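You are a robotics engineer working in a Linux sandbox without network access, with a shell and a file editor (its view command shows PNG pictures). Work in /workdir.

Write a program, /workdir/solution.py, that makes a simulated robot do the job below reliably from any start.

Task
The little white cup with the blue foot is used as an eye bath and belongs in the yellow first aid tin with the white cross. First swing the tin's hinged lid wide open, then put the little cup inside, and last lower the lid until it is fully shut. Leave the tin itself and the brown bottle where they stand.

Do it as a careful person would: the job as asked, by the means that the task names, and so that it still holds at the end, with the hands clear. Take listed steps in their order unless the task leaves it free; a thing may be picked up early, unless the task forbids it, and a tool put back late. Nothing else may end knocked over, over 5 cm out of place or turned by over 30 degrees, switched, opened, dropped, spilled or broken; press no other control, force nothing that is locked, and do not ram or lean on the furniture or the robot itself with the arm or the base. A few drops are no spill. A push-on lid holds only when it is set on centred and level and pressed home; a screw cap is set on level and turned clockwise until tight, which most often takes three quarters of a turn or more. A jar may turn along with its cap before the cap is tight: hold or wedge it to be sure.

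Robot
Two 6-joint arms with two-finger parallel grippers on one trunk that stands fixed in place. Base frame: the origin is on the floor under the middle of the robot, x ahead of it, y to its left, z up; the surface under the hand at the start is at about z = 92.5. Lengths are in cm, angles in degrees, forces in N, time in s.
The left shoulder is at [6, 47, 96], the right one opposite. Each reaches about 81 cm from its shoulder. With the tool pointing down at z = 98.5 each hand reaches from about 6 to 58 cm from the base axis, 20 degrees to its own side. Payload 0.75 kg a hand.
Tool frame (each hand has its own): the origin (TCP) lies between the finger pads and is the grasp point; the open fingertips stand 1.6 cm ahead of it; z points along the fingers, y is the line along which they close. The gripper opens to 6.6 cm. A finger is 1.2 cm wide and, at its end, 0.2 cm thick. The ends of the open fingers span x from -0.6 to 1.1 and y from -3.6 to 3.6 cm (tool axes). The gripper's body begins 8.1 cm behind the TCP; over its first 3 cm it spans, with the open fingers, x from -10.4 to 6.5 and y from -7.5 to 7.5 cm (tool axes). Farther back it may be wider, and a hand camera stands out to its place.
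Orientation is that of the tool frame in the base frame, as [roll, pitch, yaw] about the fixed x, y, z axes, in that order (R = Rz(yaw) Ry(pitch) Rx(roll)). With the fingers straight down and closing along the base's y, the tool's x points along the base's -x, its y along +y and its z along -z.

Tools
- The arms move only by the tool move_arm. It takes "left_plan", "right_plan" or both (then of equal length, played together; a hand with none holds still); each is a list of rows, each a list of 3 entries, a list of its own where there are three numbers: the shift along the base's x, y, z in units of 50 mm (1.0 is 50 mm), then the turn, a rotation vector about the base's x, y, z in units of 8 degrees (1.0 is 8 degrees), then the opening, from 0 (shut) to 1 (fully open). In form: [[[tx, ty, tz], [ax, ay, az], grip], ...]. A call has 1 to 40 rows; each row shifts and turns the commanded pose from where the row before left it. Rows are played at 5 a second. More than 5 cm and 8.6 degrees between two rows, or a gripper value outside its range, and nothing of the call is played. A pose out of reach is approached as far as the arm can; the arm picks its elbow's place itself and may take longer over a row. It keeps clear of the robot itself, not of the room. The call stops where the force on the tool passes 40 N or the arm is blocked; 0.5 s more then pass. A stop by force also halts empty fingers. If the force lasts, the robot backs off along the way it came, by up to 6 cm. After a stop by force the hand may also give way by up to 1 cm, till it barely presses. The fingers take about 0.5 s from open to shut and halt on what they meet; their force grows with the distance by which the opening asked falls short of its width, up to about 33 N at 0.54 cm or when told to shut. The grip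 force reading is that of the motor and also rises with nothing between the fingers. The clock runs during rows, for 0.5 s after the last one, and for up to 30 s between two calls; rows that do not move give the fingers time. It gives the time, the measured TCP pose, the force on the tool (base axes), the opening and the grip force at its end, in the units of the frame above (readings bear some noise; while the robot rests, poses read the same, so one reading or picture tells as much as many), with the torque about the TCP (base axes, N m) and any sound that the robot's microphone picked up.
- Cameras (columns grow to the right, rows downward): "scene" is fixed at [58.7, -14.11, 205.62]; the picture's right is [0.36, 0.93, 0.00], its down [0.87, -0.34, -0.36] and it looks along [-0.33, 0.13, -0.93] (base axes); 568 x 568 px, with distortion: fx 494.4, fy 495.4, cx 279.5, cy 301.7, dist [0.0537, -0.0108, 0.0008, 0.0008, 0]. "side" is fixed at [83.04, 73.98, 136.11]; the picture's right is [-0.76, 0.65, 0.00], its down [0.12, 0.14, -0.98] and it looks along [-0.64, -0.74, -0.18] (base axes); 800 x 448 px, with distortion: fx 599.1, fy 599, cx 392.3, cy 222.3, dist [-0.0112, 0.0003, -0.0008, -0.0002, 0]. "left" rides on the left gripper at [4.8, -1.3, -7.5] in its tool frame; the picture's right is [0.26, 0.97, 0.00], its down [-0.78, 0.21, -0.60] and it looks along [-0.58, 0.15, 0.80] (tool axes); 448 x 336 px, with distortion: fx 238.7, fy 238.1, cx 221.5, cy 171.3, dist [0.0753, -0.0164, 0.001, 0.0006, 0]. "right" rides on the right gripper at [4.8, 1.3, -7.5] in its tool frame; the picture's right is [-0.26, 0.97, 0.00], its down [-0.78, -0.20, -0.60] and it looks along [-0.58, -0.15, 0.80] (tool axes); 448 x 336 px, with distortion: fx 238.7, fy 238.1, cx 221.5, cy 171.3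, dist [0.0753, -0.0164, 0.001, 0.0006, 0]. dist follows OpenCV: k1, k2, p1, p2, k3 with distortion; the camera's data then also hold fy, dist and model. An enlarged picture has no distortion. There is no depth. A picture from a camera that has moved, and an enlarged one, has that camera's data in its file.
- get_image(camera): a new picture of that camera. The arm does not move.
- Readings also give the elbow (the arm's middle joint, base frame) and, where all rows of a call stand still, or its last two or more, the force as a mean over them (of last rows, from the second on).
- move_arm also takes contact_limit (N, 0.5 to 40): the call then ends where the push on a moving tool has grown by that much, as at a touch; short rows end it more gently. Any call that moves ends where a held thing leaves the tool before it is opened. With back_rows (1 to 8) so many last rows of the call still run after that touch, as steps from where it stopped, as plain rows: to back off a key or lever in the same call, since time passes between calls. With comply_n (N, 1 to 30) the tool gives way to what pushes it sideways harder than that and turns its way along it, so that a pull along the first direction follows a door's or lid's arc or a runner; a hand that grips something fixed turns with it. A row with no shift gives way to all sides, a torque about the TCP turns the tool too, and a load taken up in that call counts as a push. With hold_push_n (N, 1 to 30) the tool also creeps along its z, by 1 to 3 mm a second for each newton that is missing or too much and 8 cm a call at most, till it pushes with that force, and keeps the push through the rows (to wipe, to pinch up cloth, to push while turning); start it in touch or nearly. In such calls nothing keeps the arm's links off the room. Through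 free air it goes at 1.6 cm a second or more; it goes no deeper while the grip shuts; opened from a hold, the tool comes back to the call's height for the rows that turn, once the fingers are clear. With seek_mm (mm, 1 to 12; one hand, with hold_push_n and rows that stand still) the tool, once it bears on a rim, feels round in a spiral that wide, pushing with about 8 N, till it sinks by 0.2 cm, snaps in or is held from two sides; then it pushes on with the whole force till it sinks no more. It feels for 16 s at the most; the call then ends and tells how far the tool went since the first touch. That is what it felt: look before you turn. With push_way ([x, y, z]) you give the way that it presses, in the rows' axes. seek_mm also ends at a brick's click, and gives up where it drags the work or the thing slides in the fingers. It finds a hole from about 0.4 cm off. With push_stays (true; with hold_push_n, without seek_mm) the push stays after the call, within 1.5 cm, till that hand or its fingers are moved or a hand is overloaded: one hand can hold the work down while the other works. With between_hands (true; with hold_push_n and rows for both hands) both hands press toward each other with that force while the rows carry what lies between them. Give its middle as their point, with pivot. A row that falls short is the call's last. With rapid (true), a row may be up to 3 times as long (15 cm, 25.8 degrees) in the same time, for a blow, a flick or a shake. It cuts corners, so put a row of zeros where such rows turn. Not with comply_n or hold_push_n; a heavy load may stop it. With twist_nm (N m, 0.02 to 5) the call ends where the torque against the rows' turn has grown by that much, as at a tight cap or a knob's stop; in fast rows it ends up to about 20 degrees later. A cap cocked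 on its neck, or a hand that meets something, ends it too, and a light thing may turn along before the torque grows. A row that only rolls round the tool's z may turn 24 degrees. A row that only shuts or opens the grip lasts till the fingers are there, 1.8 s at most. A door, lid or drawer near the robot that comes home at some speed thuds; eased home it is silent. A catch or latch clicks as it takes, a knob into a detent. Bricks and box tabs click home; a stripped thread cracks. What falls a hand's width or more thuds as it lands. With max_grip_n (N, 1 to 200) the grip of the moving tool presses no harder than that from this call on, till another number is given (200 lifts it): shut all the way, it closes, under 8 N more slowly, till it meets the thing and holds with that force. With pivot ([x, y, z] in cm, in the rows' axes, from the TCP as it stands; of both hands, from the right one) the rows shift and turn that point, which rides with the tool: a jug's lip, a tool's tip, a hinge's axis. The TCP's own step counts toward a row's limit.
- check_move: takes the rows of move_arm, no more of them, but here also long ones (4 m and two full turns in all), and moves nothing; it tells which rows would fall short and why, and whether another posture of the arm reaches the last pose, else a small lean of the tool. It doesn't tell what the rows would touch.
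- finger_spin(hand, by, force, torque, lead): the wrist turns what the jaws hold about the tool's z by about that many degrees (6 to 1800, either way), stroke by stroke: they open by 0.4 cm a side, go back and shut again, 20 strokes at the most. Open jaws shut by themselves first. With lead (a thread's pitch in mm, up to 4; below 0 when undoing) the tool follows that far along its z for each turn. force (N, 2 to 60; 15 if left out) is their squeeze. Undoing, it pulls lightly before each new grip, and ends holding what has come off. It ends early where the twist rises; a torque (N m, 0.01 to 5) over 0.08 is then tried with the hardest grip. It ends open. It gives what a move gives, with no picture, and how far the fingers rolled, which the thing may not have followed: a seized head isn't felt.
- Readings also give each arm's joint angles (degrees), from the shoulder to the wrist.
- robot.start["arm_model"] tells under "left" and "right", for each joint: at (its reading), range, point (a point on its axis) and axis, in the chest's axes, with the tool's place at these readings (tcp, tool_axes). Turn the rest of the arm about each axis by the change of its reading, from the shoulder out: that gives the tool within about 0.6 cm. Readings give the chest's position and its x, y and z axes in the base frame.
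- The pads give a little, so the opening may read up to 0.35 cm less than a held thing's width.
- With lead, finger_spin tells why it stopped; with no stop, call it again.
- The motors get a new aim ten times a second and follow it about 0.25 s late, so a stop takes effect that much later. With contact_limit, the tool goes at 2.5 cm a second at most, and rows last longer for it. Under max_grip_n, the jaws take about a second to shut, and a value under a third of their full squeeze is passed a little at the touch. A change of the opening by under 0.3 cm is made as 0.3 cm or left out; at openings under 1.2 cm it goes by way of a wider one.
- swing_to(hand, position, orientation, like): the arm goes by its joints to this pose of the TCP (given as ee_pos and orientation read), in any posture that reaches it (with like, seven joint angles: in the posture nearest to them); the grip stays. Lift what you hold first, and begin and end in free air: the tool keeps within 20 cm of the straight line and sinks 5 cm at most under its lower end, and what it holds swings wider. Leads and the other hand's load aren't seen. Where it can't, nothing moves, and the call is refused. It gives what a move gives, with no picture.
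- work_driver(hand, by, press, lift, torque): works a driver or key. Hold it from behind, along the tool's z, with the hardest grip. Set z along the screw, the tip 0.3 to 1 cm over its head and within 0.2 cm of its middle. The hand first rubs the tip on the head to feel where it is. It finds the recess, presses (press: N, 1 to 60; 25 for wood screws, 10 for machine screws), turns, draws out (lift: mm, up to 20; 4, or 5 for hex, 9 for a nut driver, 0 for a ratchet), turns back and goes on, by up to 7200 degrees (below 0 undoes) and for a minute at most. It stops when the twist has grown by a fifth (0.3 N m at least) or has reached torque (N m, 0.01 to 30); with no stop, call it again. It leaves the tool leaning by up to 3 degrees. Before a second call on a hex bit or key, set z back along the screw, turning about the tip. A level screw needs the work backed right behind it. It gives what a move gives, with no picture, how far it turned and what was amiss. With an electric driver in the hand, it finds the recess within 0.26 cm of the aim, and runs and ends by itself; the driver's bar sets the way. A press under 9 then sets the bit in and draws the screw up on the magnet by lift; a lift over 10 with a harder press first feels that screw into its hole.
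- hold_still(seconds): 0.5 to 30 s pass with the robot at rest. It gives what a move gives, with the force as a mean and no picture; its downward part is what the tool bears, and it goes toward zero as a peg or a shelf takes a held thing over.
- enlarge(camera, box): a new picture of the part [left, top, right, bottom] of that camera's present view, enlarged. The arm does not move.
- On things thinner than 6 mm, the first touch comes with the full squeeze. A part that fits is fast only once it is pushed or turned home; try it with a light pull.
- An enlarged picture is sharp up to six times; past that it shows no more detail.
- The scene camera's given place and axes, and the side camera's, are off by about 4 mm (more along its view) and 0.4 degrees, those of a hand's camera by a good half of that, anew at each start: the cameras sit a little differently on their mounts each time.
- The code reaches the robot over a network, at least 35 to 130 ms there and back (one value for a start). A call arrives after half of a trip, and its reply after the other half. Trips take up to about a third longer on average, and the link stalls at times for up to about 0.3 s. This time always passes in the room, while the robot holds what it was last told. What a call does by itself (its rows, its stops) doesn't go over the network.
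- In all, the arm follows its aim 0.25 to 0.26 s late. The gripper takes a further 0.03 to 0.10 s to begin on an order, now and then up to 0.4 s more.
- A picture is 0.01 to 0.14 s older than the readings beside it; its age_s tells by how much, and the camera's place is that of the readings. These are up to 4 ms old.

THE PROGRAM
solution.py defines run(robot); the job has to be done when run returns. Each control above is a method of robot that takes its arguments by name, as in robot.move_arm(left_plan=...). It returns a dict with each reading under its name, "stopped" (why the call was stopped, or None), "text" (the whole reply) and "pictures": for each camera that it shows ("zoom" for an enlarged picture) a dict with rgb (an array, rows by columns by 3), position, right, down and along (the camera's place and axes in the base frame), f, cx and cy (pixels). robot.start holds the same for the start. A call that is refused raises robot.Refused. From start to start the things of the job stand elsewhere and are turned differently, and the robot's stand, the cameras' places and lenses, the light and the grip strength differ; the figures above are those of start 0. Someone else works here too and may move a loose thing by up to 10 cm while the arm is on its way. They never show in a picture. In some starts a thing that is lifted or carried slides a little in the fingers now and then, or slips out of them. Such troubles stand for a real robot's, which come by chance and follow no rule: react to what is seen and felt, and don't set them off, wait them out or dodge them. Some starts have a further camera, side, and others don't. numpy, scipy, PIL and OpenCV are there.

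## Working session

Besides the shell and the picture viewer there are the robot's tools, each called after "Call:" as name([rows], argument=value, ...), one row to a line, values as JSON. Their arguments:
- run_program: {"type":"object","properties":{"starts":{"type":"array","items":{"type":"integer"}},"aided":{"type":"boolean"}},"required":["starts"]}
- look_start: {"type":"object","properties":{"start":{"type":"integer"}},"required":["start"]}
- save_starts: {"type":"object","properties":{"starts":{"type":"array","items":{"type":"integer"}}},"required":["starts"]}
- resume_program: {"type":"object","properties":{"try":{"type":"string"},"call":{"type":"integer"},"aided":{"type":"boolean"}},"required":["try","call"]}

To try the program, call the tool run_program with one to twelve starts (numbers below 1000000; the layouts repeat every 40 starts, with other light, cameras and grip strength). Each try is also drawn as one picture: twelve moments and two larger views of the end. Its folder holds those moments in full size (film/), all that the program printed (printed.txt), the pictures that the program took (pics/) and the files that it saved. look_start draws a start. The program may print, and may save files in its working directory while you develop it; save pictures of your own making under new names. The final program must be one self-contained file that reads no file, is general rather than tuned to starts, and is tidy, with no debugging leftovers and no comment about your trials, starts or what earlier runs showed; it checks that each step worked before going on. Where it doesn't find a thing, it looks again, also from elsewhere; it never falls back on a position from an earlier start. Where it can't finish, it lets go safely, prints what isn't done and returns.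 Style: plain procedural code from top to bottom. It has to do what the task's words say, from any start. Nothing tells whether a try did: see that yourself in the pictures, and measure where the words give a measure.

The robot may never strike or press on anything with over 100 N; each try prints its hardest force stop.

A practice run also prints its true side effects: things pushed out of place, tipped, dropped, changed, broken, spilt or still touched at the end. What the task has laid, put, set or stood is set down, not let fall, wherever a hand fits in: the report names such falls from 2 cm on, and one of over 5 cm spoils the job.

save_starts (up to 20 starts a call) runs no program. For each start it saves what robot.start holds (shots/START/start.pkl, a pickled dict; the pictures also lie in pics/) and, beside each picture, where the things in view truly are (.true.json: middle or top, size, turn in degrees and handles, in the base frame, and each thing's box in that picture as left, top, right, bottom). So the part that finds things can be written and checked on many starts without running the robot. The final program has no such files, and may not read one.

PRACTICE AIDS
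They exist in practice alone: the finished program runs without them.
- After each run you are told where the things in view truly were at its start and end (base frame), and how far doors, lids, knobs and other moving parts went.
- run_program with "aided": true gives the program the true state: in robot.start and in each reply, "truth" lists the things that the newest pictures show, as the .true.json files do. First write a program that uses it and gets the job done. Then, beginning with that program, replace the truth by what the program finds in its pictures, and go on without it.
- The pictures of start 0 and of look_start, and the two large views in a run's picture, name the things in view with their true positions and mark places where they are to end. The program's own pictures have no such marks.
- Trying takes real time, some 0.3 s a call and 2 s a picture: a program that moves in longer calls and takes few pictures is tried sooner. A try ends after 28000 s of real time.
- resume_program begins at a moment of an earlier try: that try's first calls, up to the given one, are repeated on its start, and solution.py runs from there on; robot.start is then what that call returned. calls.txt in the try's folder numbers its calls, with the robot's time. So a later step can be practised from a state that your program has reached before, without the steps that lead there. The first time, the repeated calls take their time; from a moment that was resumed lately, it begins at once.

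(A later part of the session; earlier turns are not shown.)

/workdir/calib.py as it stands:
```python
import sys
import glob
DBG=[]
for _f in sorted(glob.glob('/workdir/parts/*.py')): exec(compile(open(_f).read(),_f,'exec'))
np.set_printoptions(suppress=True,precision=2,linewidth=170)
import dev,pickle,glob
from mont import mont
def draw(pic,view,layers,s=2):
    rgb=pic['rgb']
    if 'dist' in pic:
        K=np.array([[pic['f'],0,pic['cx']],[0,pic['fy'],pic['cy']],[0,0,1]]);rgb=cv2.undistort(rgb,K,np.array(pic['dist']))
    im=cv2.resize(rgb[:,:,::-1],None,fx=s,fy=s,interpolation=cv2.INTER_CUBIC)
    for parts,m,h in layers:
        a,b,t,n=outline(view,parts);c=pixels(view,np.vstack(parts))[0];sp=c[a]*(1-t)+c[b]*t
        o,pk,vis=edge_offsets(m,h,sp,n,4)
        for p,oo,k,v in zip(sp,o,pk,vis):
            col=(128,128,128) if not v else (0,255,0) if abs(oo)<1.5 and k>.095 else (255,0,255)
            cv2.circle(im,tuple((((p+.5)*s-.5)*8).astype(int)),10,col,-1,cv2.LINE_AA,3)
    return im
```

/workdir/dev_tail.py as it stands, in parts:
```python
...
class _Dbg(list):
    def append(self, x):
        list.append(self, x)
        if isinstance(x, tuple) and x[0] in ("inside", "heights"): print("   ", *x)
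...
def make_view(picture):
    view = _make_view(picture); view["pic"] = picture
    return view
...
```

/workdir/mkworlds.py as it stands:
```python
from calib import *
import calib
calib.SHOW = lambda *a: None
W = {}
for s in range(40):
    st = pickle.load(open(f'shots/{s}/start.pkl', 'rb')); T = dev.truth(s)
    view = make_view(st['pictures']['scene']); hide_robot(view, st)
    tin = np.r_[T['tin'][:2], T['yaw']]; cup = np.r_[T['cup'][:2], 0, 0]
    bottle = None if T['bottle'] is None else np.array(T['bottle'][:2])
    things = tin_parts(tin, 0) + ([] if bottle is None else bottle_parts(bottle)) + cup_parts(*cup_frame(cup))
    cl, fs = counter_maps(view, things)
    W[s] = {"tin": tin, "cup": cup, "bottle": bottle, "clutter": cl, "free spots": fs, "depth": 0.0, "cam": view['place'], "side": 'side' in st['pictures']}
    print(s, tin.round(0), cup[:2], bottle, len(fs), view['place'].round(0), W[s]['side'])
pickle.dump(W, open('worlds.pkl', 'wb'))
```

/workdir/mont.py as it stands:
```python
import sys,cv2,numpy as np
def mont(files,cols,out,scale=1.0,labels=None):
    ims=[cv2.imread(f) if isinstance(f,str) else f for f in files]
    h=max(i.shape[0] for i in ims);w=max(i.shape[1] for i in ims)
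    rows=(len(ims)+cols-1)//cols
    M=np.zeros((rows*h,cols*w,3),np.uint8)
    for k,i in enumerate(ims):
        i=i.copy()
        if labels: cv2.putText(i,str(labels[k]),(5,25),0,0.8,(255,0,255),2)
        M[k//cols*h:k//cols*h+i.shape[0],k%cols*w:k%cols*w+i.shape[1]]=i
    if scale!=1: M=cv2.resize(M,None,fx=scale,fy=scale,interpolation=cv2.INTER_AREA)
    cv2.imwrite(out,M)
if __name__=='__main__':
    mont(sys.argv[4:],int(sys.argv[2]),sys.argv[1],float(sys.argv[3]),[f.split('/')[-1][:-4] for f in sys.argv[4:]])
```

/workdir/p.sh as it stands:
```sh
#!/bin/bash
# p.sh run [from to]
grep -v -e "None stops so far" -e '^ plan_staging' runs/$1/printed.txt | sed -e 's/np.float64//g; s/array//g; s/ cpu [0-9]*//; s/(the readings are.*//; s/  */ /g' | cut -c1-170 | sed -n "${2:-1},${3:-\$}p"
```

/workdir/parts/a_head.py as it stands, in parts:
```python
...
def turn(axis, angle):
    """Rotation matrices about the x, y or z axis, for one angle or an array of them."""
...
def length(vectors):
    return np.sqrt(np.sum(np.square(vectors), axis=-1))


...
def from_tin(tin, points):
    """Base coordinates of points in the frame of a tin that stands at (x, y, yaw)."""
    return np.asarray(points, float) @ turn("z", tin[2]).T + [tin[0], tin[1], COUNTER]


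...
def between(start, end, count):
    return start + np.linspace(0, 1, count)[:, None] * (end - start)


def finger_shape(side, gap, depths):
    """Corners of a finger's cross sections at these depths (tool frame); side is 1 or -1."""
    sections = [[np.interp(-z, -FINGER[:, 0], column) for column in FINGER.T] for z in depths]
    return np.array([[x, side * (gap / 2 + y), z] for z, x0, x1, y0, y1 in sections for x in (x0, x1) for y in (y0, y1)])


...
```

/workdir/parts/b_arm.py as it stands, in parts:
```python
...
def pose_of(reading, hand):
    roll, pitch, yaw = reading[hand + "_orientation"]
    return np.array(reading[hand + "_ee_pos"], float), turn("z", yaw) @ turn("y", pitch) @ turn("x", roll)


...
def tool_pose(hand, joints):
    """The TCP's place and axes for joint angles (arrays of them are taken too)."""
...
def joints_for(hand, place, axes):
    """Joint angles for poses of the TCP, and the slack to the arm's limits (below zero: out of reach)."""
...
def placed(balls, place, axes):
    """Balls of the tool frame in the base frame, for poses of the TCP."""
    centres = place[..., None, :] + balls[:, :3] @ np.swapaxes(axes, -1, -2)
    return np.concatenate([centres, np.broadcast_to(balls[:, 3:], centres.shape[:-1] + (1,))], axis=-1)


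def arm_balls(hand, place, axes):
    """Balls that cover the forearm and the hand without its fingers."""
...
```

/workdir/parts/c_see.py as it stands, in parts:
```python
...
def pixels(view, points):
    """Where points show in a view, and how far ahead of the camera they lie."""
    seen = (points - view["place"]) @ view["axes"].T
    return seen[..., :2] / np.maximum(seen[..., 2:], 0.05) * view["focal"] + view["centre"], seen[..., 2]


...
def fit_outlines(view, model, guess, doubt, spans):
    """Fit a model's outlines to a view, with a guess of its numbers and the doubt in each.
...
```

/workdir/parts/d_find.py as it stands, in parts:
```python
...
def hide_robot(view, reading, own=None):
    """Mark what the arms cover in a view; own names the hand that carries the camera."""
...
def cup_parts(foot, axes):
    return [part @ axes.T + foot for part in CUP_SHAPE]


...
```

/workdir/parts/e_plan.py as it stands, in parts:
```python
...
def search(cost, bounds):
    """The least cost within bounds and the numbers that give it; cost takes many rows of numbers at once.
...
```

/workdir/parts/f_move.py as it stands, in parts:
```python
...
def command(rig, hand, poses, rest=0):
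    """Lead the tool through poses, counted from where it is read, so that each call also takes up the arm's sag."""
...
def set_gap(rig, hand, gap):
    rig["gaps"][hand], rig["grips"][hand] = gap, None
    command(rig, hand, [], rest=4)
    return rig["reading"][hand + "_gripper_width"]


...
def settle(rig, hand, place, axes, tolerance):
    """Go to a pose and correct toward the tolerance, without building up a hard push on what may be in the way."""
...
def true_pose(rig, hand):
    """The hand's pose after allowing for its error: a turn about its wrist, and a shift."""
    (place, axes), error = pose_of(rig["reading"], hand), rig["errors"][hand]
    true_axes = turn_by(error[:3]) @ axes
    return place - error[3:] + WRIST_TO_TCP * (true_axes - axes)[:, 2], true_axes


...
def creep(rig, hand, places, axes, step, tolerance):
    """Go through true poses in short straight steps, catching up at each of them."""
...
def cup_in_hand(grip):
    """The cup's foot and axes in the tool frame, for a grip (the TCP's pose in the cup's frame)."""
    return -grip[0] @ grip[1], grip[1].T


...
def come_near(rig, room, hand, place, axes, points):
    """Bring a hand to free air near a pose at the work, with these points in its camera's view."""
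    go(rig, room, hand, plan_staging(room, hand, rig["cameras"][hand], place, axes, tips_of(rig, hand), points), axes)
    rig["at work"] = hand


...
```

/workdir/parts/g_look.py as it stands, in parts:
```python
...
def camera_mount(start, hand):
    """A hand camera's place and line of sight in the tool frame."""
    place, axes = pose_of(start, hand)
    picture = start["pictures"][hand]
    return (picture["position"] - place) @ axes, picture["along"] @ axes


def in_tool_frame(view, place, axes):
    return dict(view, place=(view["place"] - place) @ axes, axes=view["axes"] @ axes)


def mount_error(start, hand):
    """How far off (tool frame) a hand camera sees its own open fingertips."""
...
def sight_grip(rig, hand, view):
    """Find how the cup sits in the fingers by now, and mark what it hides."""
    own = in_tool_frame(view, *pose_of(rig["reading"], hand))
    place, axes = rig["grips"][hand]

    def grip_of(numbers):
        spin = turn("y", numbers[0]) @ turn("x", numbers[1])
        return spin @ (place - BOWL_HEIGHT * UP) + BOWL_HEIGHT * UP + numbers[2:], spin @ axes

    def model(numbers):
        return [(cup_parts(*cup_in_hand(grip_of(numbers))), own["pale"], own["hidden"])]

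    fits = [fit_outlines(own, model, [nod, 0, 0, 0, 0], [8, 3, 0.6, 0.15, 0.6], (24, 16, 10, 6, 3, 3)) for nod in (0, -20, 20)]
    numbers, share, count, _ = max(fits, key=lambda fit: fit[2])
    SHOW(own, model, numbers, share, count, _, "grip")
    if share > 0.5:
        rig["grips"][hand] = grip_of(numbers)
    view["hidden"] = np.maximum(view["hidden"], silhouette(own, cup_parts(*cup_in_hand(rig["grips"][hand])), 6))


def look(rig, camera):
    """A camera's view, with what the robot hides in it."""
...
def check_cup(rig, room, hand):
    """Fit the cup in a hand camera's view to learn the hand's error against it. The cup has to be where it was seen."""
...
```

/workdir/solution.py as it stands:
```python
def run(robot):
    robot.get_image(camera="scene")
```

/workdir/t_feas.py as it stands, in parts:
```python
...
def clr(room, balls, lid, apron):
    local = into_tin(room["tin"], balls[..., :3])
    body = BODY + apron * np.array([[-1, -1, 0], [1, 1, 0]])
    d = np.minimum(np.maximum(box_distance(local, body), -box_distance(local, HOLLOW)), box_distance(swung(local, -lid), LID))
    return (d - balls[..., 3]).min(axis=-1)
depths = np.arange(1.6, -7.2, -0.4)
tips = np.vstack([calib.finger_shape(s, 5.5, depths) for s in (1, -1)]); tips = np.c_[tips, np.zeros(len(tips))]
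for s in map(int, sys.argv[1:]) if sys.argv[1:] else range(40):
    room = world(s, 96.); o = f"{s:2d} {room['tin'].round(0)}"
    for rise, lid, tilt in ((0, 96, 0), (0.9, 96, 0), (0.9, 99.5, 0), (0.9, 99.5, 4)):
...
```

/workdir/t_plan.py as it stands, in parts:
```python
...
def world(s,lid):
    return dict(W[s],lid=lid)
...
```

```bash
cd /workdir && export OMP_NUM_THREADS=1 && cat > t_feas2.py <<'EOF'
exec(open("t_feas.py").read().split("for s in map")[0].replace("5.5, depths", "2.0, depths"))
for s in map(int, sys.argv[1:]) if sys.argv[1:] else range(40):
    room = world(s, 96.); o = f"{s:2d} {room['tin'].round(0)}"
    for d, lid, slope in ((0.3, 96, 10), (0.3, 99.5, 10), (0.3, 96, 0)):
        best = []
        for hand in HANDS:
            def parts(n):
                seat = from_tin(room["tin"], ROLL_TOPS)[n[:, 0].astype(int)]
                sg = np.where(n[:, 4] > 0, 1, -1); Z = turn("z", n[:, 1])
                A = Z @ turn("x", -sg * slope) @ aim(0, n[:, 2], 180 * (n[:, 3] > 0))
                P = seat + (5.2 - d) * UP + Z[..., 1] * (sg * 2.15)[:, None] - A @ np.array([0.36, 0, 0.7])
                return clr(room, placed(tips, P, A), lid, 3.0), clr(room, arm_balls(hand, P, A), lid, 0.0), joints_for(hand, P, A)[1]
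            def cost(n):
                t, a, sl = parts(n); return -np.minimum(np.minimum(t, a), 2.0) + 5 * np.maximum(0.6 - sl, 0) - 0.01 * np.minimum(sl, 3)
            c, n = search(cost, [(0, 2.99), (-180, 180), (30, 90), (-1, 1), (-1, 1)])
            best.append((c, hand[0], n, [float(x[0]) for x in parts(n[None])]))
        c, h, n, p = min(best, key=lambda b: b[0])
        o += f" | {h}{int(n[0])} h{(n[1]-room['tin'][2])%360-180:4.0f} p{n[2]:2.0f} {'top' if n[3]>0 else 'und'} {'+' if n[4]>0 else '-'} t{p[0]:4.1f} a{p[1]:4.1f} s{p[2]:3.1f}"
    print(o, flush=True)
EOF
(python3 t_feas2.py $(seq 0 19) > /tmp/a.txt &  python3 t_feas2.py $(seq 20 39) > /tmp/b.txt; wait); cat /tmp/a.txt /tmp/b.txt
```

```text
 0 [34. 10. 17.] | l0 h   8 p75 top - t 2.0 a 2.0 s3.7 | l0 h  10 p77 top - t 2.0 a 2.1 s4.0 | l2 h   1 p78 top + t 1.9 a 1.9 s5.8
 1 [  56.   13. -124.] | l1 h -31 p65 top + t 1.6 a 1.6 s2.3 | l1 h -31 p66 top + t 1.7 a 1.7 s2.1 | l1 h -45 p58 und + t 1.4 a 1.4 s2.2
 2 [ 40.  14. -42.] | l2 h  13 p87 top + t 1.4 a 1.5 s3.0 | l0 h  28 p77 top - t 1.8 a 1.7 s3.9 | l1 h  14 p85 top + t 1.6 a 1.6 s2.9
 3 [  38.   18. -151.] | l1 h   8 p75 top - t 2.0 a 2.0 s3.8 | l0 h   9 p77 top - t 2.1 a 2.1 s5.7 | l1 h   1 p78 top + t 1.9 a 1.9 s8.6
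 4 [ 42.   6. -59.] | r1 h -34 p66 top + t 1.7 a 1.9 s0.6 | r1 h -34 p66 top + t 1.6 a 2.2 s0.6 | r1 h -45 p58 und + t 1.4 a 1.4 s1.1
 5 [43.  6. -7.] | l1 h  40 p60 top - t 1.4 a 1.4 s1.0 | l1 h  41 p61 top - t 1.5 a 1.5 s1.2 | l1 h  52 p49 und - t 1.1 a 1.0 s0.8
 6 [56. 22. 33.] | l1 h  28 p72 top - t 1.9 a 1.9 s1.7 | l1 h  18 p76 top - t 2.0 a 2.0 s0.7 | l1 h  45 p58 und - t 1.4 a 1.4 s1.5
 7 [ 41.   1. -84.] | r1 h  -8 p75 top + t 2.0 a 2.0 s1.4 | r1 h  -8 p76 top + t 2.0 a 2.3 s1.2 | r0 h  -1 p77 top - t 1.9 a 2.1 s0.6
 8 [53.  3. -5.] | l1 h  97 p30 und + t 0.2 a 0.1 s0.6 | l1 h  98 p31 und + t 0.2 a 0.2 s0.6 | r0 h -94 p47 und - t 0.2 a 0.2 s0.6
 9 [ 52.   7. -71.] | r1 h -50 p40 und + t 1.0 a 0.7 s0.6 | r1 h -51 p40 und + t 1.0 a 0.7 s0.6 | r1 h -53 p39 und + t 0.7 a 0.7 s0.6
10 [ 40.   6. -50.] | r1 h -34 p66 top + t 1.7 a 1.7 s0.6 | r1 h -36 p66 top + t 1.7 a 1.8 s0.6 | r1 h -45 p58 und + t 1.4 a 1.4 s1.0
11 [ 43.  13. 112.] | l0 h   8 p75 top - t 2.0 a 2.0 s2.3 | l0 h   4 p78 top - t 2.0 a 2.0 s3.2 | l1 h   1 p78 top + t 1.9 a 1.9 s4.1
12 [  51.    0. -100.] | r1 h -13 p58 und + t 1.5 a 1.7 s0.6 | r1 h -13 p58 und + t 1.5 a 1.8 s0.6 | r0 h  -2 p58 und - t 1.2 a 2.9 s0.6
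13 [40.  4. 35.] | l1 h   8 p75 top - t 2.0 a 2.0 s3.9 | l1 h  14 p76 top - t 2.0 a 2.1 s4.3 | l2 h   1 p78 top + t 1.9 a 1.9 s2.5
14 [59. 13. 27.] | l1 h  50 p44 und - t 1.2 a 0.7 s0.7 | l1 h  50 p46 und - t 1.3 a 0.8 s0.6 | l1 h  58 p42 und - t 1.0 a 0.5 s0.6
15 [53. 26. 89.] | l1 h   8 p75 top - t 2.0 a 2.0 s8.2 | l1 h  11 p76 top - t 2.0 a 2.1 s8.1 | l2 h   1 p78 top + t 1.9 a 1.9 s6.9
16 [ 34.  17. -22.] | l1 h   8 p75 top - t 2.0 a 2.0 s5.1 | l1 h   8 p78 top - t 2.1 a 2.0 s5.8 | l1 h   1 p78 top + t 1.9 a 1.9 s3.7
17 [ 43.  -3. -18.] | r1 h -29 p72 top + t 1.9 a 1.9 s1.9 | r1 h -26 p75 top + t 2.0 a 2.0 s1.6 | r1 h -45 p58 und + t 1.4 a 1.4 s2.0
18 [ 57.   7. -64.] | r1 h -56 p33 und + t 0.8 a 0.2 s0.6 | r1 h -56 p33 und + t 0.8 a 0.2 s0.6 | r1 h -57 p31 und + t 0.4 a 0.4 s0.7
19 [  47.   13. -179.] | l0 h   8 p75 top - t 2.0 a 2.0 s3.1 | l0 h   8 p76 top - t 2.0 a 2.3 s3.0 | l1 h   1 p78 top + t 1.9 a 1.9 s3.7
20 [ 41.  15. -94.] | l1 h  -8 p74 top + t 1.9 a 1.9 s5.4 | l1 h  -7 p76 top + t 2.0 a 2.0 s5.7 | l0 h  -1 p78 top - t 1.9 a 1.9 s3.8
21 [  42.   -1. -143.] | r2 h  -8 p73 top + t 1.8 a 2.4 s0.6 | r2 h  -8 p73 top + t 1.8 a 2.9 s0.6 | r2 h  -4 p76 top + t 1.8 a 2.1 s0.6
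22 [ 44.  -8. -54.] | r1 h  -8 p75 top + t 2.0 a 2.0 s5.1 | r1 h  -8 p77 top + t 2.0 a 2.2 s5.0 | r0 h  -1 p78 top - t 1.9 a 1.9 s3.6
23 [60. 22. 13.] | l1 h 105 p52 und + t 0.4 a 0.4 s1.2 | l1 h 115 p59 und + t 0.5 a 0.5 s0.8 | l2 h  93 p66 und + t 0.4 a 0.4 s0.6
24 [  53.   24. -173.] | l0 h   8 p75 top - t 2.0 a 2.0 s4.8 | l0 h  10 p76 top - t 2.0 a 2.1 s4.2 | l1 h  -1 p78 top - t 1.9 a 1.9 s3.1
25 [40.  2. 64.] | l1 h   8 p75 top - t 2.0 a 2.0 s3.7 | l1 h   8 p77 top - t 2.0 a 2.2 s3.4 | l2 h   1 p78 top + t 1.9 a 1.9 s2.3
26 [  47.   13. -112.] | l1 h  -8 p74 top + t 1.9 a 1.9 s3.2 | l1 h  -7 p76 top + t 2.0 a 2.0 s3.3 | l0 h  -1 p78 top - t 1.9 a 1.9 s2.0
27 [  39.    7. -156.] | l0 h   8 p75 top - t 2.0 a 2.0 s2.7 | l0 h   7 p76 top - t 2.0 a 2.3 s2.7 | l1 h   0 p77 top + t 1.9 a 1.9 s3.7
28 [ 36.   9. 176.] | l0 h   8 p75 top - t 2.0 a 2.0 s7.0 | l0 h   9 p77 top - t 2.0 a 2.1 s6.6 | l2 h   1 p78 top + t 1.9 a 1.9 s3.1
29 [ 60.   8. 135.] | l1 h  10 p52 und - t 1.1 a 1.8 s0.6 | l1 h  10 p52 und - t 1.1 a 1.8 s0.6 | l2 h   3 p54 und + t 0.9 a 2.8 s0.6
30 [48. -0. 58.] | l1 h  34 p67 top - t 1.7 a 1.8 s0.6 | l1 h  35 p67 top - t 1.7 a 1.7 s0.6 | l1 h  45 p58 und - t 1.4 a 1.4 s1.2
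31 [  53.   13. -100.] | l1 h -30 p65 top + t 1.6 a 1.6 s1.2 | l1 h -32 p66 top + t 1.7 a 1.7 s1.5 | l1 h -45 p58 und + t 1.4 a 1.4 s0.9
32 [ 50.   4. 116.] | l1 h   8 p60 und - t 1.6 a 1.6 s3.2 | l1 h   9 p62 und - t 1.7 a 1.7 s2.5 | l2 h  -0 p63 und + t 1.6 a 1.6 s2.2
33 [ 54.   2. -32.] | r1 h-101 p45 und - t 0.3 a 0.3 s0.7 | r1 h-103 p44 und - t 0.4 a 0.4 s0.9 | r0 h -93 p60 und - t 0.3 a 0.3 s0.9
34 [ 50.   6. -92.] | r1 h -19 p47 und + t 0.9 a 0.9 s0.6 | r1 h -19 p47 und + t 0.9 a 0.9 s0.6 | r1 h -51 p41 und + t 0.7 a 0.7 s0.7
35 [50.  4. 21.] | l1 h  50 p44 und - t 1.2 a 0.8 s2.8 | l1 h  49 p48 und - t 1.3 a 0.8 s2.3 | l1 h  53 p47 und - t 0.9 a 0.9 s0.6
36 [ 38.  -8. 158.] | r2 h  -8 p75 top + t 2.0 a 2.0 s4.0 | r2 h  -9 p76 top + t 2.0 a 2.2 s3.8 | r2 h   1 p78 top + t 1.9 a 1.9 s7.4
37 [52. 10. 89.] | l1 h   8 p75 top - t 2.0 a 2.0 s2.1 | l1 h   8 p76 top - t 2.0 a 2.3 s1.9 | l2 h   1 p78 top + t 1.9 a 1.9 s0.9
38 [ 49.   2. 144.] | l1 h  -8 p60 und + t 1.6 a 1.6 s1.8 | l1 h  -9 p62 und + t 1.7 a 1.7 s1.0 | l0 h  -1 p63 und - t 1.6 a 1.6 s1.1
39 [43. -0. 46.] | l1 h  29 p72 top - t 1.9 a 1.9 s1.2 | l1 h  26 p75 top - t 2.0 a 2.0 s0.6 | l1 h  45 p58 und - t 1.4 a 1.4 s3.0
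```

```bash
cd /workdir
cat > exp_tail.py <<'EOF'


def _run(robot):
    start = robot.start; hand = "left"
    rig = {"robot": robot, "reading": start, "at work": None,
           "gaps": dict.fromkeys(HANDS, FULL_GAP), "grips": dict.fromkeys(HANDS), "errors": dict.fromkeys(HANDS, np.zeros(6))}
    rig["reading"] = robot.hold_still(seconds=0.5)
    start = dict(rig["reading"], pictures={h: robot.get_image(camera=h)["pictures"][h] for h in HANDS})
    robot.start = start
    rig["cameras"] = {h: camera_mount(start, h) for h in HANDS}; rig["mount errors"] = {h: mount_error(start, h) for h in HANDS}
    room = {"tin": np.array([46.82, 11.75, 180.77]), "front known": True, "lid": 96.0, "lid touched": True, "depth": 0.0, "bottle": None,
            "cup": np.array([36.11, 9.9, 0, 0]), "cup carried": False, "cup inside": False, "not the cup": [],
            "clutter": BACK_OF_COUNTER - MAP_CORNER[0] - np.indices(MAP_SIZE, np.float32)[0], "free spots": []}
    global LEAST_HELD; LEAST_HELD = -9
    print("empty shut", set_gap(rig, hand, 0.0), rig["reading"]["left_grip_force"])
    def cup():
        t = [t for t in rig["reading"]["truth"] if t["name"] == "egg cup"][0]; return t["centre"], t["tilt"]
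    for k, (p, side, slope, depth) in enumerate([(110, 1, 10, 1.8), (110, 1, 4, 1.8), (120, -1, 10, 1.3), (135, 1, 10, 1.3), (135, 1, 3, 1.0), (110, -1, 16, 1.3)]):
        A = turn("x", -side * slope) @ aim(0, p, 0)
        pts = finger_shape(1, 0, np.arange(1.6, -4, -0.05))[:, [0, 1, 2]] * [1, 0, 1] @ aim(0, p, 0).T
        low = pts[:, 2].min(); sec = pts[pts[:, 2] < low + depth]
        mid = np.array([(sec[:, 0].min() + sec[:, 0].max()) / 2, 0, low + depth])
        grip = (np.array([0, side * 2.2, 5.2]) - turn("x", -side * slope) @ mid, A)
        frame = turn("z", 180 - 20); foot = np.r_[room["cup"][:2], COUNTER]
        P, AX = foot + frame @ grip[0], frame @ A
        set_gap(rig, hand, 3.0)
        if k == 0: come_near(rig, room, hand, P + 7 * UP, AX, None)
        else: creep(rig, hand, [true_pose(rig, hand)[0] + 2 * UP, P + 6 * UP], [true_pose(rig, hand)[1], AX], 2.0, 0.6)
        check_cup(rig, room, hand)
        creep(rig, hand, [P + (depth + 1.0) * UP], AX, 2.0, 0.25); check_cup(rig, room, hand)
        creep(rig, hand, [P + (depth + 0.5) * UP, P], AX, 1.0, 0.2); check_cup(rig, room, hand)
        before = cup()
        w = set_gap(rig, hand, 0.0); rig["grips"][hand] = grip
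        print("EXP", p, side, slope, depth, "width", w, rig["reading"]["left_grip_force"], before, "->", cup())
        creep(rig, hand, [P + 3 * UP], AX, 2.0, 0.6); look(rig, hand)
        print("EXP lifted", rig["reading"]["left_gripper_width"], cup())
        g = rig["grips"][hand]
        creep(rig, hand, [foot + frame @ g[0] + h * UP for h in (1.0, 0.0)], frame @ g[1], 1.0, 0.2)
        before = cup(); set_gap(rig, hand, 2.0); print("EXP down", before, "->", cup())
        creep(rig, hand, [true_pose(rig, hand)[0] + 3 * UP], frame @ g[1], 1.0, 0.5); print("EXP left", cup())
EOF
cat parts/*.py dev_tail.py exp_tail.py | sed 's/\[8, 3, 0.6, 0.15, 0.6\]/[8, 8, 0.6, 0.4, 0.6]/' > solution.py
```

```text
(no output)
```

Call:
resume_program(try="runs/011_start19", call=159, aided=true)

```text
start 19: the program ran to its end; ended at 304 s after 105 calls; force stops 0; side effects: none; picture: runs/015_start19/film.png
truly, at the start (base frame, cm): first aid tin lid middle [47.0, 12.6, 107.8], turned to -0.0 degrees (shut 0.0, open 100.0); egg cup middle [51.7, -8.9, 95.1], turned 92.0 degrees; first aid tin middle [47.1, 12.6, 99.5], turned -89.0 degrees; medicine bottle middle [57.0, -22.7, 101.0], turned -90.0 degrees
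truly, at the end (base frame, cm): first aid tin lid middle [54.6, 12.7, 112.1], turned to 96.9 degrees (shut 0.0, open 100.0); egg cup middle [34.1, 10.2, 95.1], turned 106.0 degrees; first aid tin middle [47.2, 12.6, 99.5], turned -89.0 degrees; bandage roll middle [47.2, 12.6, 96.4]; bandage roll middle [47.1, 19.6, 96.4]; bandage roll middle [47.4, 5.6, 96.4]; medicine bottle middle [57.0, -22.7, 101.0], turned -90.0 degrees
truly, parts that move: first aid tin lid turns from 0 (shut) to 100 (open) degrees: -0 at the start, -0 to 96.9 on the way, 96.9 at the end; toaster lever slides from 0 (shut) to 72 (open) mm: -0 at the start, -0 to -0 on the way, -0 at the end; toaster cancel button slides from 0 (shut) to 2 (open) mm: -0 at the start, -0 to -0 on the way, -0 at the end; toaster browning dial turns from 0 (shut) to 250 (open) degrees: 100 at the start, 100 to 100 on the way, 100 at the end
35 +12 cpu 0 off 0.16 at [35.13  8.24 97.77] hpr(4,81,-155)
    TRUE egg cup (35.3, 10.2, 95.1, 0) #36
 set_gap t=251.8 #36 +1 cpu 0 2.05
EXP down ([36.0, 10.4, 95.6], 12) -> ([35.3, 10.2, 95.1], 0)
EXP left ([35.3, 10.3, 95.1], 0)
    TRUE egg cup (35.3, 10.3, 95.1, 0) #42
 set_gap t=257.0 #42 +1 cpu 0 3.05
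 creep t=260.0 #46 +4 cpu 0 off 0.10 at [ 35.27   7.88 103.45] hpr(-9,70,-168)
  FIT 5 cup [-0.64 -1.44  0.47  0.46  0.22  0.35] share 0.91 32/35 sd [1.2 1.1 1.9 0.5 0.5 0.3] #47
 creep t=264.6 #53 +6 cpu 0 off 0.21 at [ 35.27   7.88 100.25] hpr(-9,70,-168)
  FIT 6 cup [-0.36 -1.84  0.54  0.29  0.13  0.38] share 0.89 51/57 sd [1.3 1.2 1.8 0.4 0.5 0.2] #54
 creep t=272.2 #64 +10 cpu 0 off 0.14 at [35.27  7.88 97.45] hpr(-9,70,-168)
  FIT 7 cup [-0.3  -1.91  0.55  0.08  0.02  0.43] share 0.93 68/74 sd [1.4 1.2 1.7 0.4 0.4 0.2] #65
    TRUE egg cup (35.6, 10.1, 95.1, 1) #66
 set_gap t=273.9 #66 +1 cpu 0 0.49
EXP 110 1 4 1.8 width 0.49 32.9 ([35.3, 10.3, 95.1], 0) -> ([35.6, 10.1, 95.1], 1)
    TRUE egg cup (35.5, 9.8, 97.6, 2) #69
 creep t=276.9 #70 +4 cpu 0 off 0.25 at [ 35.27   7.88 100.45] hpr(-9,70,-168)
    TRUE egg cup (35.5, 9.8, 98.0, 1) #71
  FIT 8 grip [-12.64   2.77   0.37  -0.36  -0.06] share 0.85 51/61 sd [0.5 1.2 0.  0.  0.1] #71
EXP lifted 0.46 ([35.5, 9.8, 98.0], 1)
    TRUE egg cup (35.0, 10.1, 97.0, 10) #76
 creep t=283.8 #80 +9 cpu 0 off 0.10 at [35.2   8.33 97.5 ] hpr(-11,83,-171)
    TRUE egg cup (34.1, 10.2, 95.1, 0) #81
 set_gap t=285.4 #81 +1 cpu 0 1.97
EXP down ([34.7, 10.3, 95.5], 14) -> ([34.1, 10.2, 95.1], 0)
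EXP left ([34.1, 10.2, 95.1], 0)
 set_gap t=291.6 #88 +1 cpu 0 2.97
 creep t=295.9 #93 +5 cpu 0 off 0.11 at [ 36.58  12.1  103.85] hpr(-37,59,161)
  FIT 9 cup [-0.89 -3.26  0.93 -0.31  0.17  0.32] share 0.57 23/42 sd [1.  1.1 1.8 0.4 0.4 0.3] #94
 creep t=303.7 #104 +10 cpu 0 off 0.08 at [ 36.58  12.1  100.15] hpr(-37,59,161)
  FIT 10 cup [-0.94 -3.44  1.   -0.5   0.31  0.57] share 0.34 18/53 sd [1.  1.2 1.7 0.4 0.4 0.3] #105
Traceback (most recent call last):
  File "solution.py", line 1547, in run
    try: _run(_Robot(robot))
         ~~~~^^^^^^^^^^^^^^^
  File "solution.py", line 1579, in _run
    creep(rig, hand, [P + (depth + 1.0) * UP], AX, 2.0, 0.25); check_cup(rig, room, hand)
                                                               ~~~~~~~~~^^^^^^^^^^^^^^^^^
  File "solution.py", line 1200, in check_cup
    raise Unfinished("the cup isn't as it was seen")
<run_path>.Unfinished: the cup isn't as it was seen
```

```bash
cd /workdir && ./p.sh 015_start19 | head -32; python3 mont.py /tmp/m.png 3 1.2 runs/015_start19/fit0[1-9]*.png
```

```text
 TRUE first aid tin lid (96.9,) #1
 TRUE egg cup (36.5, 10.8, 95.1, 0) #1
 TRUE first aid tin (47.2, 12.6, 99.5, 0, -89.0) #1
 TRUE medicine bottle (57.0, -22.7, 101.0, 0, 0) #1
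 set_gap t=218.3 #4 +1 0.0
empty shut 0.0 22.8
 set_gap t=219.9 #5 +1 3.0
 travel t=230.8 #7 +2 left off 0.31 at [ 34.43 7.88 104.59] hpr(6,68,-153)
 FIT 1 cup [-0.8 0.09 0.5 1.06 0.43 0.58] share 0.97 58/60 sd [1.1 1.6 3. 0.7 0.7 0.3] #8
 creep t=234.0 #12 +4 off 0.18 at [ 35.27 7.91 100.26] hpr(6,68,-153)
 FIT 2 cup [-0.71 -0.22 0.44 0.97 0.41 0.36] share 0.93 55/59 sd [1.3 1.2 1.8 0.4 0.5 0.2] #13
 creep t=237.1 #17 +4 off 0.09 at [35.27 7.91 97.46] hpr(6,68,-153)
 FIT 3 cup [-0.8 -0.13 0.48 0.73 0.26 0.37] share 1.00 73/73 sd [1.3 1.2 1.6 0.4 0.4 0.2] #18
 TRUE egg cup (36.9, 10.6, 95.1, 1) #19
 set_gap t=238.8 #19 +1 0.54
EXP 110 1 10 1.8 width 0.54 33.0 ([36.5, 10.8, 95.1], 0) -> ([36.9, 10.6, 95.1], 1)
 TRUE egg cup (36.8, 10.1, 97.9, 0) #22
 creep t=241.0 #22 +3 off 0.45 at [ 35.27 7.91 100.46] hpr(6,68,-153)
 FIT 4 grip [-11.51 6. 0.41 -0.19 0.09] share 0.83 53/61 sd [0.8 1.2 0. 0. 0.2] #23
EXP lifted 0.54 ([36.8, 10.1, 97.9], 0)
 TRUE egg cup (36.1, 10.6, 96.6, 12) #31
 creep t=250.2 #35 +12 off 0.16 at [35.13 8.24 97.77] hpr(4,81,-155)
 TRUE egg cup (35.3, 10.2, 95.1, 0) #36
 set_gap t=251.8 #36 +1 2.05
EXP down ([36.0, 10.4, 95.6], 12) -> ([35.3, 10.2, 95.1], 0)
EXP left ([35.3, 10.3, 95.1], 0)
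 TRUE egg cup (35.3, 10.3, 95.1, 0) #42
 set_gap t=257.0 #42 +1 3.05
 creep t=260.0 #46 +4 off 0.10 at [ 35.27 7.88 103.45] hpr(-9,70,-168)
 FIT 5 cup [-0.64 -1.44 0.47 0.46 0.22 0.35] share 0.91 32/35 sd [1.2 1.1 1.9 0.5 0.5 0.3] #47
 creep t=264.6 #53 +6 off 0.21 at [ 35.27 7.88 100.25] hpr(-9,70,-168)
 FIT 6 cup [-0.36 -1.84 0.54 0.29 0.13 0.38] share 0.89 51/57 sd [1.3 1.2 1.8 0.4 0.5 0.2] #54
```

View /tmp/m.png

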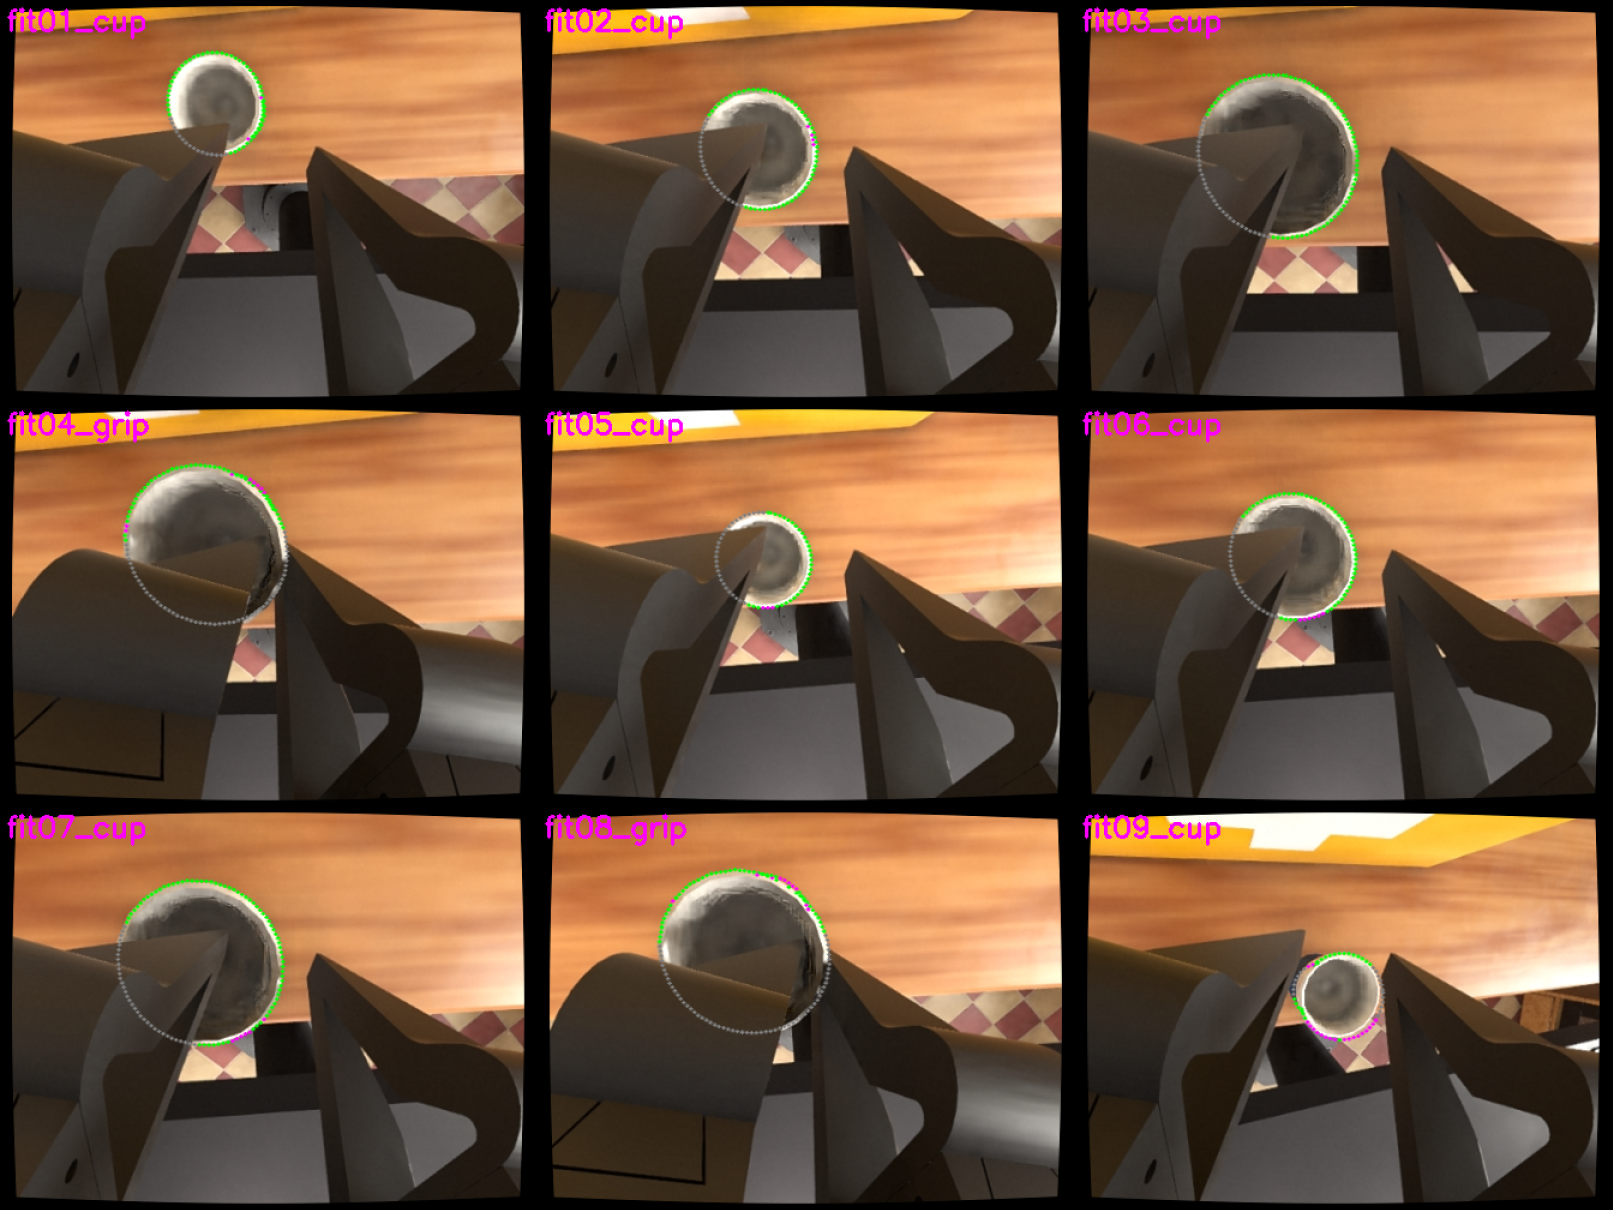

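```bash
cd /workdir && export OMP_NUM_THREADS=1 && cat > t_grip.py <<'EOF'
from calib import *
import calib
calib.SHOW = lambda *a: None
L = pickle.load(open("runs/015_start19/log.pkl", "rb"))
F = {f["call"]: f for f in L["fits"]}
start = dict(F[2]["reading"] if "left_ee_pos" in F[2]["reading"] else {}, pictures={"left": F[2]["pictures"]["left"]})
start = dict(L["moves"][0][1], pictures=start["pictures"]); start["left_gripper_width"] = 6.6
me = mount_error(start, "left"); print(me)
ims = []
for call, (p, side, slope, depth) in ((23, (110, 1, 10, 1.8)), (71, (110, 1, 4, 1.8))):
    A = turn("x", -side * slope) @ aim(0, p, 0)
    pts = finger_shape(1, 0, np.arange(1.6, -4, -0.05))[:, [0, 1, 2]] * [1, 0, 1] @ aim(0, p, 0).T
    low = pts[:, 2].min(); sec = pts[pts[:, 2] < low + depth]
    mid = np.array([(sec[:, 0].min() + sec[:, 0].max()) / 2, 0, low + depth])
    place, axes = np.array([0, side * 2.2, 5.2]) - turn("x", -side * slope) @ mid, A
    f = F[call]; pic = f["pictures"]["left"]; view = make_view(pic); r = f["reading"]
    view["place"] -= pose_of(r, "left")[1] @ me; hide_robot(view, r, "left")
    own = in_tool_frame(view, *pose_of(r, "left"))
    own["white"] = own["pale"] + 0.3 * np.log(cv2.undistort(pic["rgb"], np.array([[pic["f"], 0, pic["cx"]], [0, pic["fy"], pic["cy"]], [0, 0, 1]]), np.array(pic["dist"]))[..., 2].astype(np.float32) + 12)
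    def grip_of(n):
        spin = turn("y", n[0]) @ turn("x", n[1])
        return spin @ (place - BOWL_HEIGHT * UP) + BOWL_HEIGHT * UP + n[2:], spin @ axes
    print("camera in cup frame", place + axes @ own["place"])
    for meas in ("pale", "white"):
        def model(n): return [(cup_parts(*cup_in_hand(grip_of(n))), own[meas], own["hidden"])]
        for d in (2, 4, 8):
            n, share, count, cov = fit_outlines(own, model, np.zeros(5), [d, d, 0.6, 0.4, 0.6], (24, 16, 10, 6, 3, 3))
            print(call, meas, d, n, round(share, 2), count, np.sqrt(np.diag(cov)))
            if d == 2 and meas == "white": ims.append(draw(pic, own, model(n), 4)[150:800, 350:1200])
cv2.imwrite("/tmp/m.png", np.hstack(ims))
EOF
python3 t_grip.py
```

```text
[ 0.36 -0.08  0.03]
camera in cup frame [-1.42  2.54 13.63]
23 pale 2 [-0.06  0.3   0.25 -0.22 -0.19] 1.0 48 [1.91 1.93 0.04 0.08 0.17]
23 pale 4 [-0.23  0.99  0.25 -0.21 -0.16] 1.0 48 [3.42 3.55 0.05 0.11 0.23]
23 pale 8 [-0.67  2.49  0.26 -0.18 -0.11] 1.0 48 [5.26 5.83 0.07 0.13 0.3 ]
23 white 2 [-0.05  0.29  0.25 -0.22 -0.2 ] 1.0 48 [1.91 1.93 0.04 0.08 0.17]
23 white 4 [-0.2   0.98  0.25 -0.21 -0.17] 1.0 48 [3.41 3.55 0.05 0.11 0.23]
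23 white 8 [-0.63  2.5   0.26 -0.18 -0.11] 1.0 49 [5.05 4.04 0.06 0.06 0.14]
camera in cup frame [-1.42  1.66 13.6 ]
71 pale 2 [ 0.03  0.22  0.17 -0.37 -0.19] 1.0 48 [1.95 1.97 0.04 0.05 0.15]
71 pale 4 [ 0.1   0.79  0.18 -0.36 -0.17] 1.0 48 [3.66 3.8  0.05 0.07 0.17]
71 pale 8 [ 0.12  2.31  0.18 -0.34 -0.14] 1.0 48 [6.32 6.88 0.08 0.1  0.22]
71 white 2 [ 0.03  0.23  0.18 -0.37 -0.2 ] 1.0 48 [1.95 1.97 0.04 0.05 0.15]
71 white 4 [ 0.08  0.81  0.18 -0.36 -0.18] 1.0 48 [3.66 3.8  0.05 0.07 0.18]
71 white 8 [ 0.06  2.33  0.18 -0.34 -0.14] 1.0 48 [6.34 6.88 0.08 0.1  0.22]
```

View /tmp/m.png

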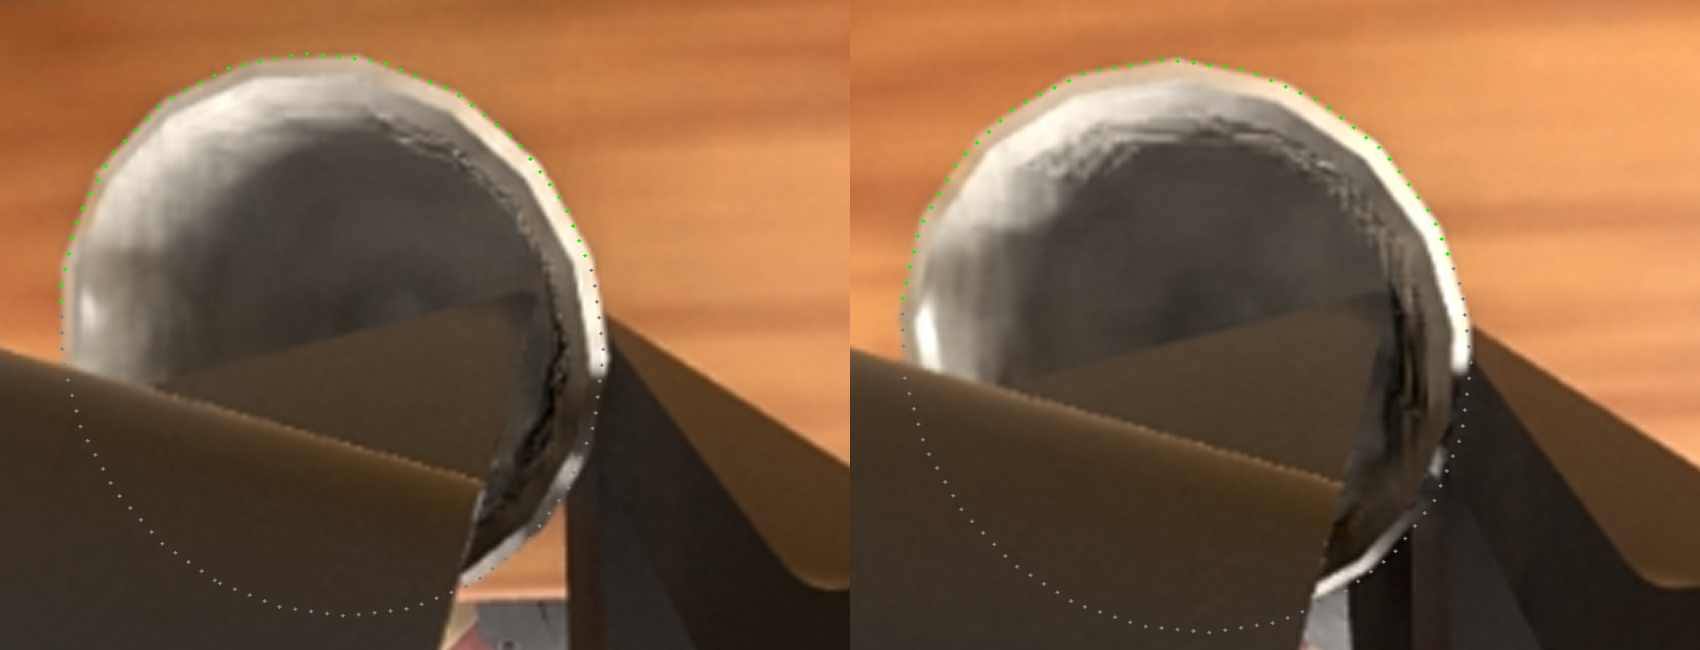

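```bash
cd /workdir
cat > exp_tail.py <<'EOF'


DBG = []
def run(robot):
    hand = "left"
    rig = {"robot": robot, "reading": robot.start, "gaps": dict.fromkeys(HANDS, FULL_GAP), "grips": dict.fromkeys(HANDS), "errors": dict.fromkeys(HANDS, np.zeros(6))}
    cam = robot.start["pictures"]["scene"]; view = make_view(cam)
    P = np.array([52.0, 16.0, 128.0]); d = np.array(cam["position"]) - P + [8, 0, 0]; d /= length(d)
    z = np.array([1.0, 0, 0]); z = z - d * (z @ d); z /= length(z)
    import pickle; out = []
    for roll in (0, 90, 180):
        A = np.c_[-d, np.cross(z, -d), z] @ turn("z", roll)
        start, goal = (joints_for(hand, *pose)[0] for pose in (pose_of(rig["reading"], hand), (P, A)))
        command(rig, hand, list(zip(*tool_pose(hand, between(start, goal, 30)))))
        settle(rig, hand, P, A, 0.3)
        for gap in (6.6, 0.5):
            set_gap(rig, hand, gap)
            c = pixels(view, P - 7 * z)[0].astype(int)
            r = robot.enlarge(camera="scene", box=[int(c[0] - 80), int(c[1] - 80), int(c[0] + 80), int(c[1] + 80)])
            out.append((r["pictures"]["zoom"], {k: v for k, v in rig["reading"].items() if k != "pictures"}))
    pickle.dump(out, open("hand.pkl", "wb"))
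EOF
cat parts/*.py exp_tail.py > solution.py
```

```text
(no output)
```

Call:
run_program(starts=[0], aided=true)

```text
start 0: the program ran to its end; ended at 33 s after 18 calls; force stops 0; side effects: none; picture: runs/016_start0/film.png
truly, at the start (base frame, cm): first aid tin lid middle [34.3, 10.1, 107.8], turned to -0.0 degrees (shut 0.0, open 100.0); egg cup middle [51.6, -8.5, 95.1], turned 112.0 degrees; first aid tin middle [34.2, 10.1, 99.5], turned 107.0 degrees; toaster lever middle [71.0, -38.9, 104.7], slid to -0.0 (shut 0.0, open 7.2); medicine bottle middle [59.8, -20.0, 101.0], turned -90.0 degrees; glass carafe middle [70.0, -60.0, 106.0], turned -90.0 degrees
truly, at the end (base frame, cm): first aid tin lid middle [34.3, 10.1, 107.8], turned to -0.0 degrees (shut 0.0, open 100.0); egg cup middle [51.6, -8.5, 95.1], turned 112.0 degrees; first aid tin middle [34.2, 10.1, 99.5], turned 107.0 degrees; pinch bowl middle [74.5, -4.5, 155.1], turned -90.0 degrees; toaster lever middle [71.0, -38.9, 104.7], slid to -0.0 (shut 0.0, open 7.2); medicine bottle middle [59.8, -20.0, 101.0], turned -90.0 degrees; pill organiser middle [80.0, 25.0, 96.6], turned -90.0 degrees; glass carafe middle [70.0, -60.0, 106.0], turned -90.0 degrees
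truly, parts that move: first aid tin lid turns from 0 (shut) to 100 (open) degrees: -0 at the start, -0 to -0 on the way, -0 at the end; toaster lever slides from 0 (shut) to 72 (open) mm: -0 at the start, -0 to -0 on the way, -0 at the end
```

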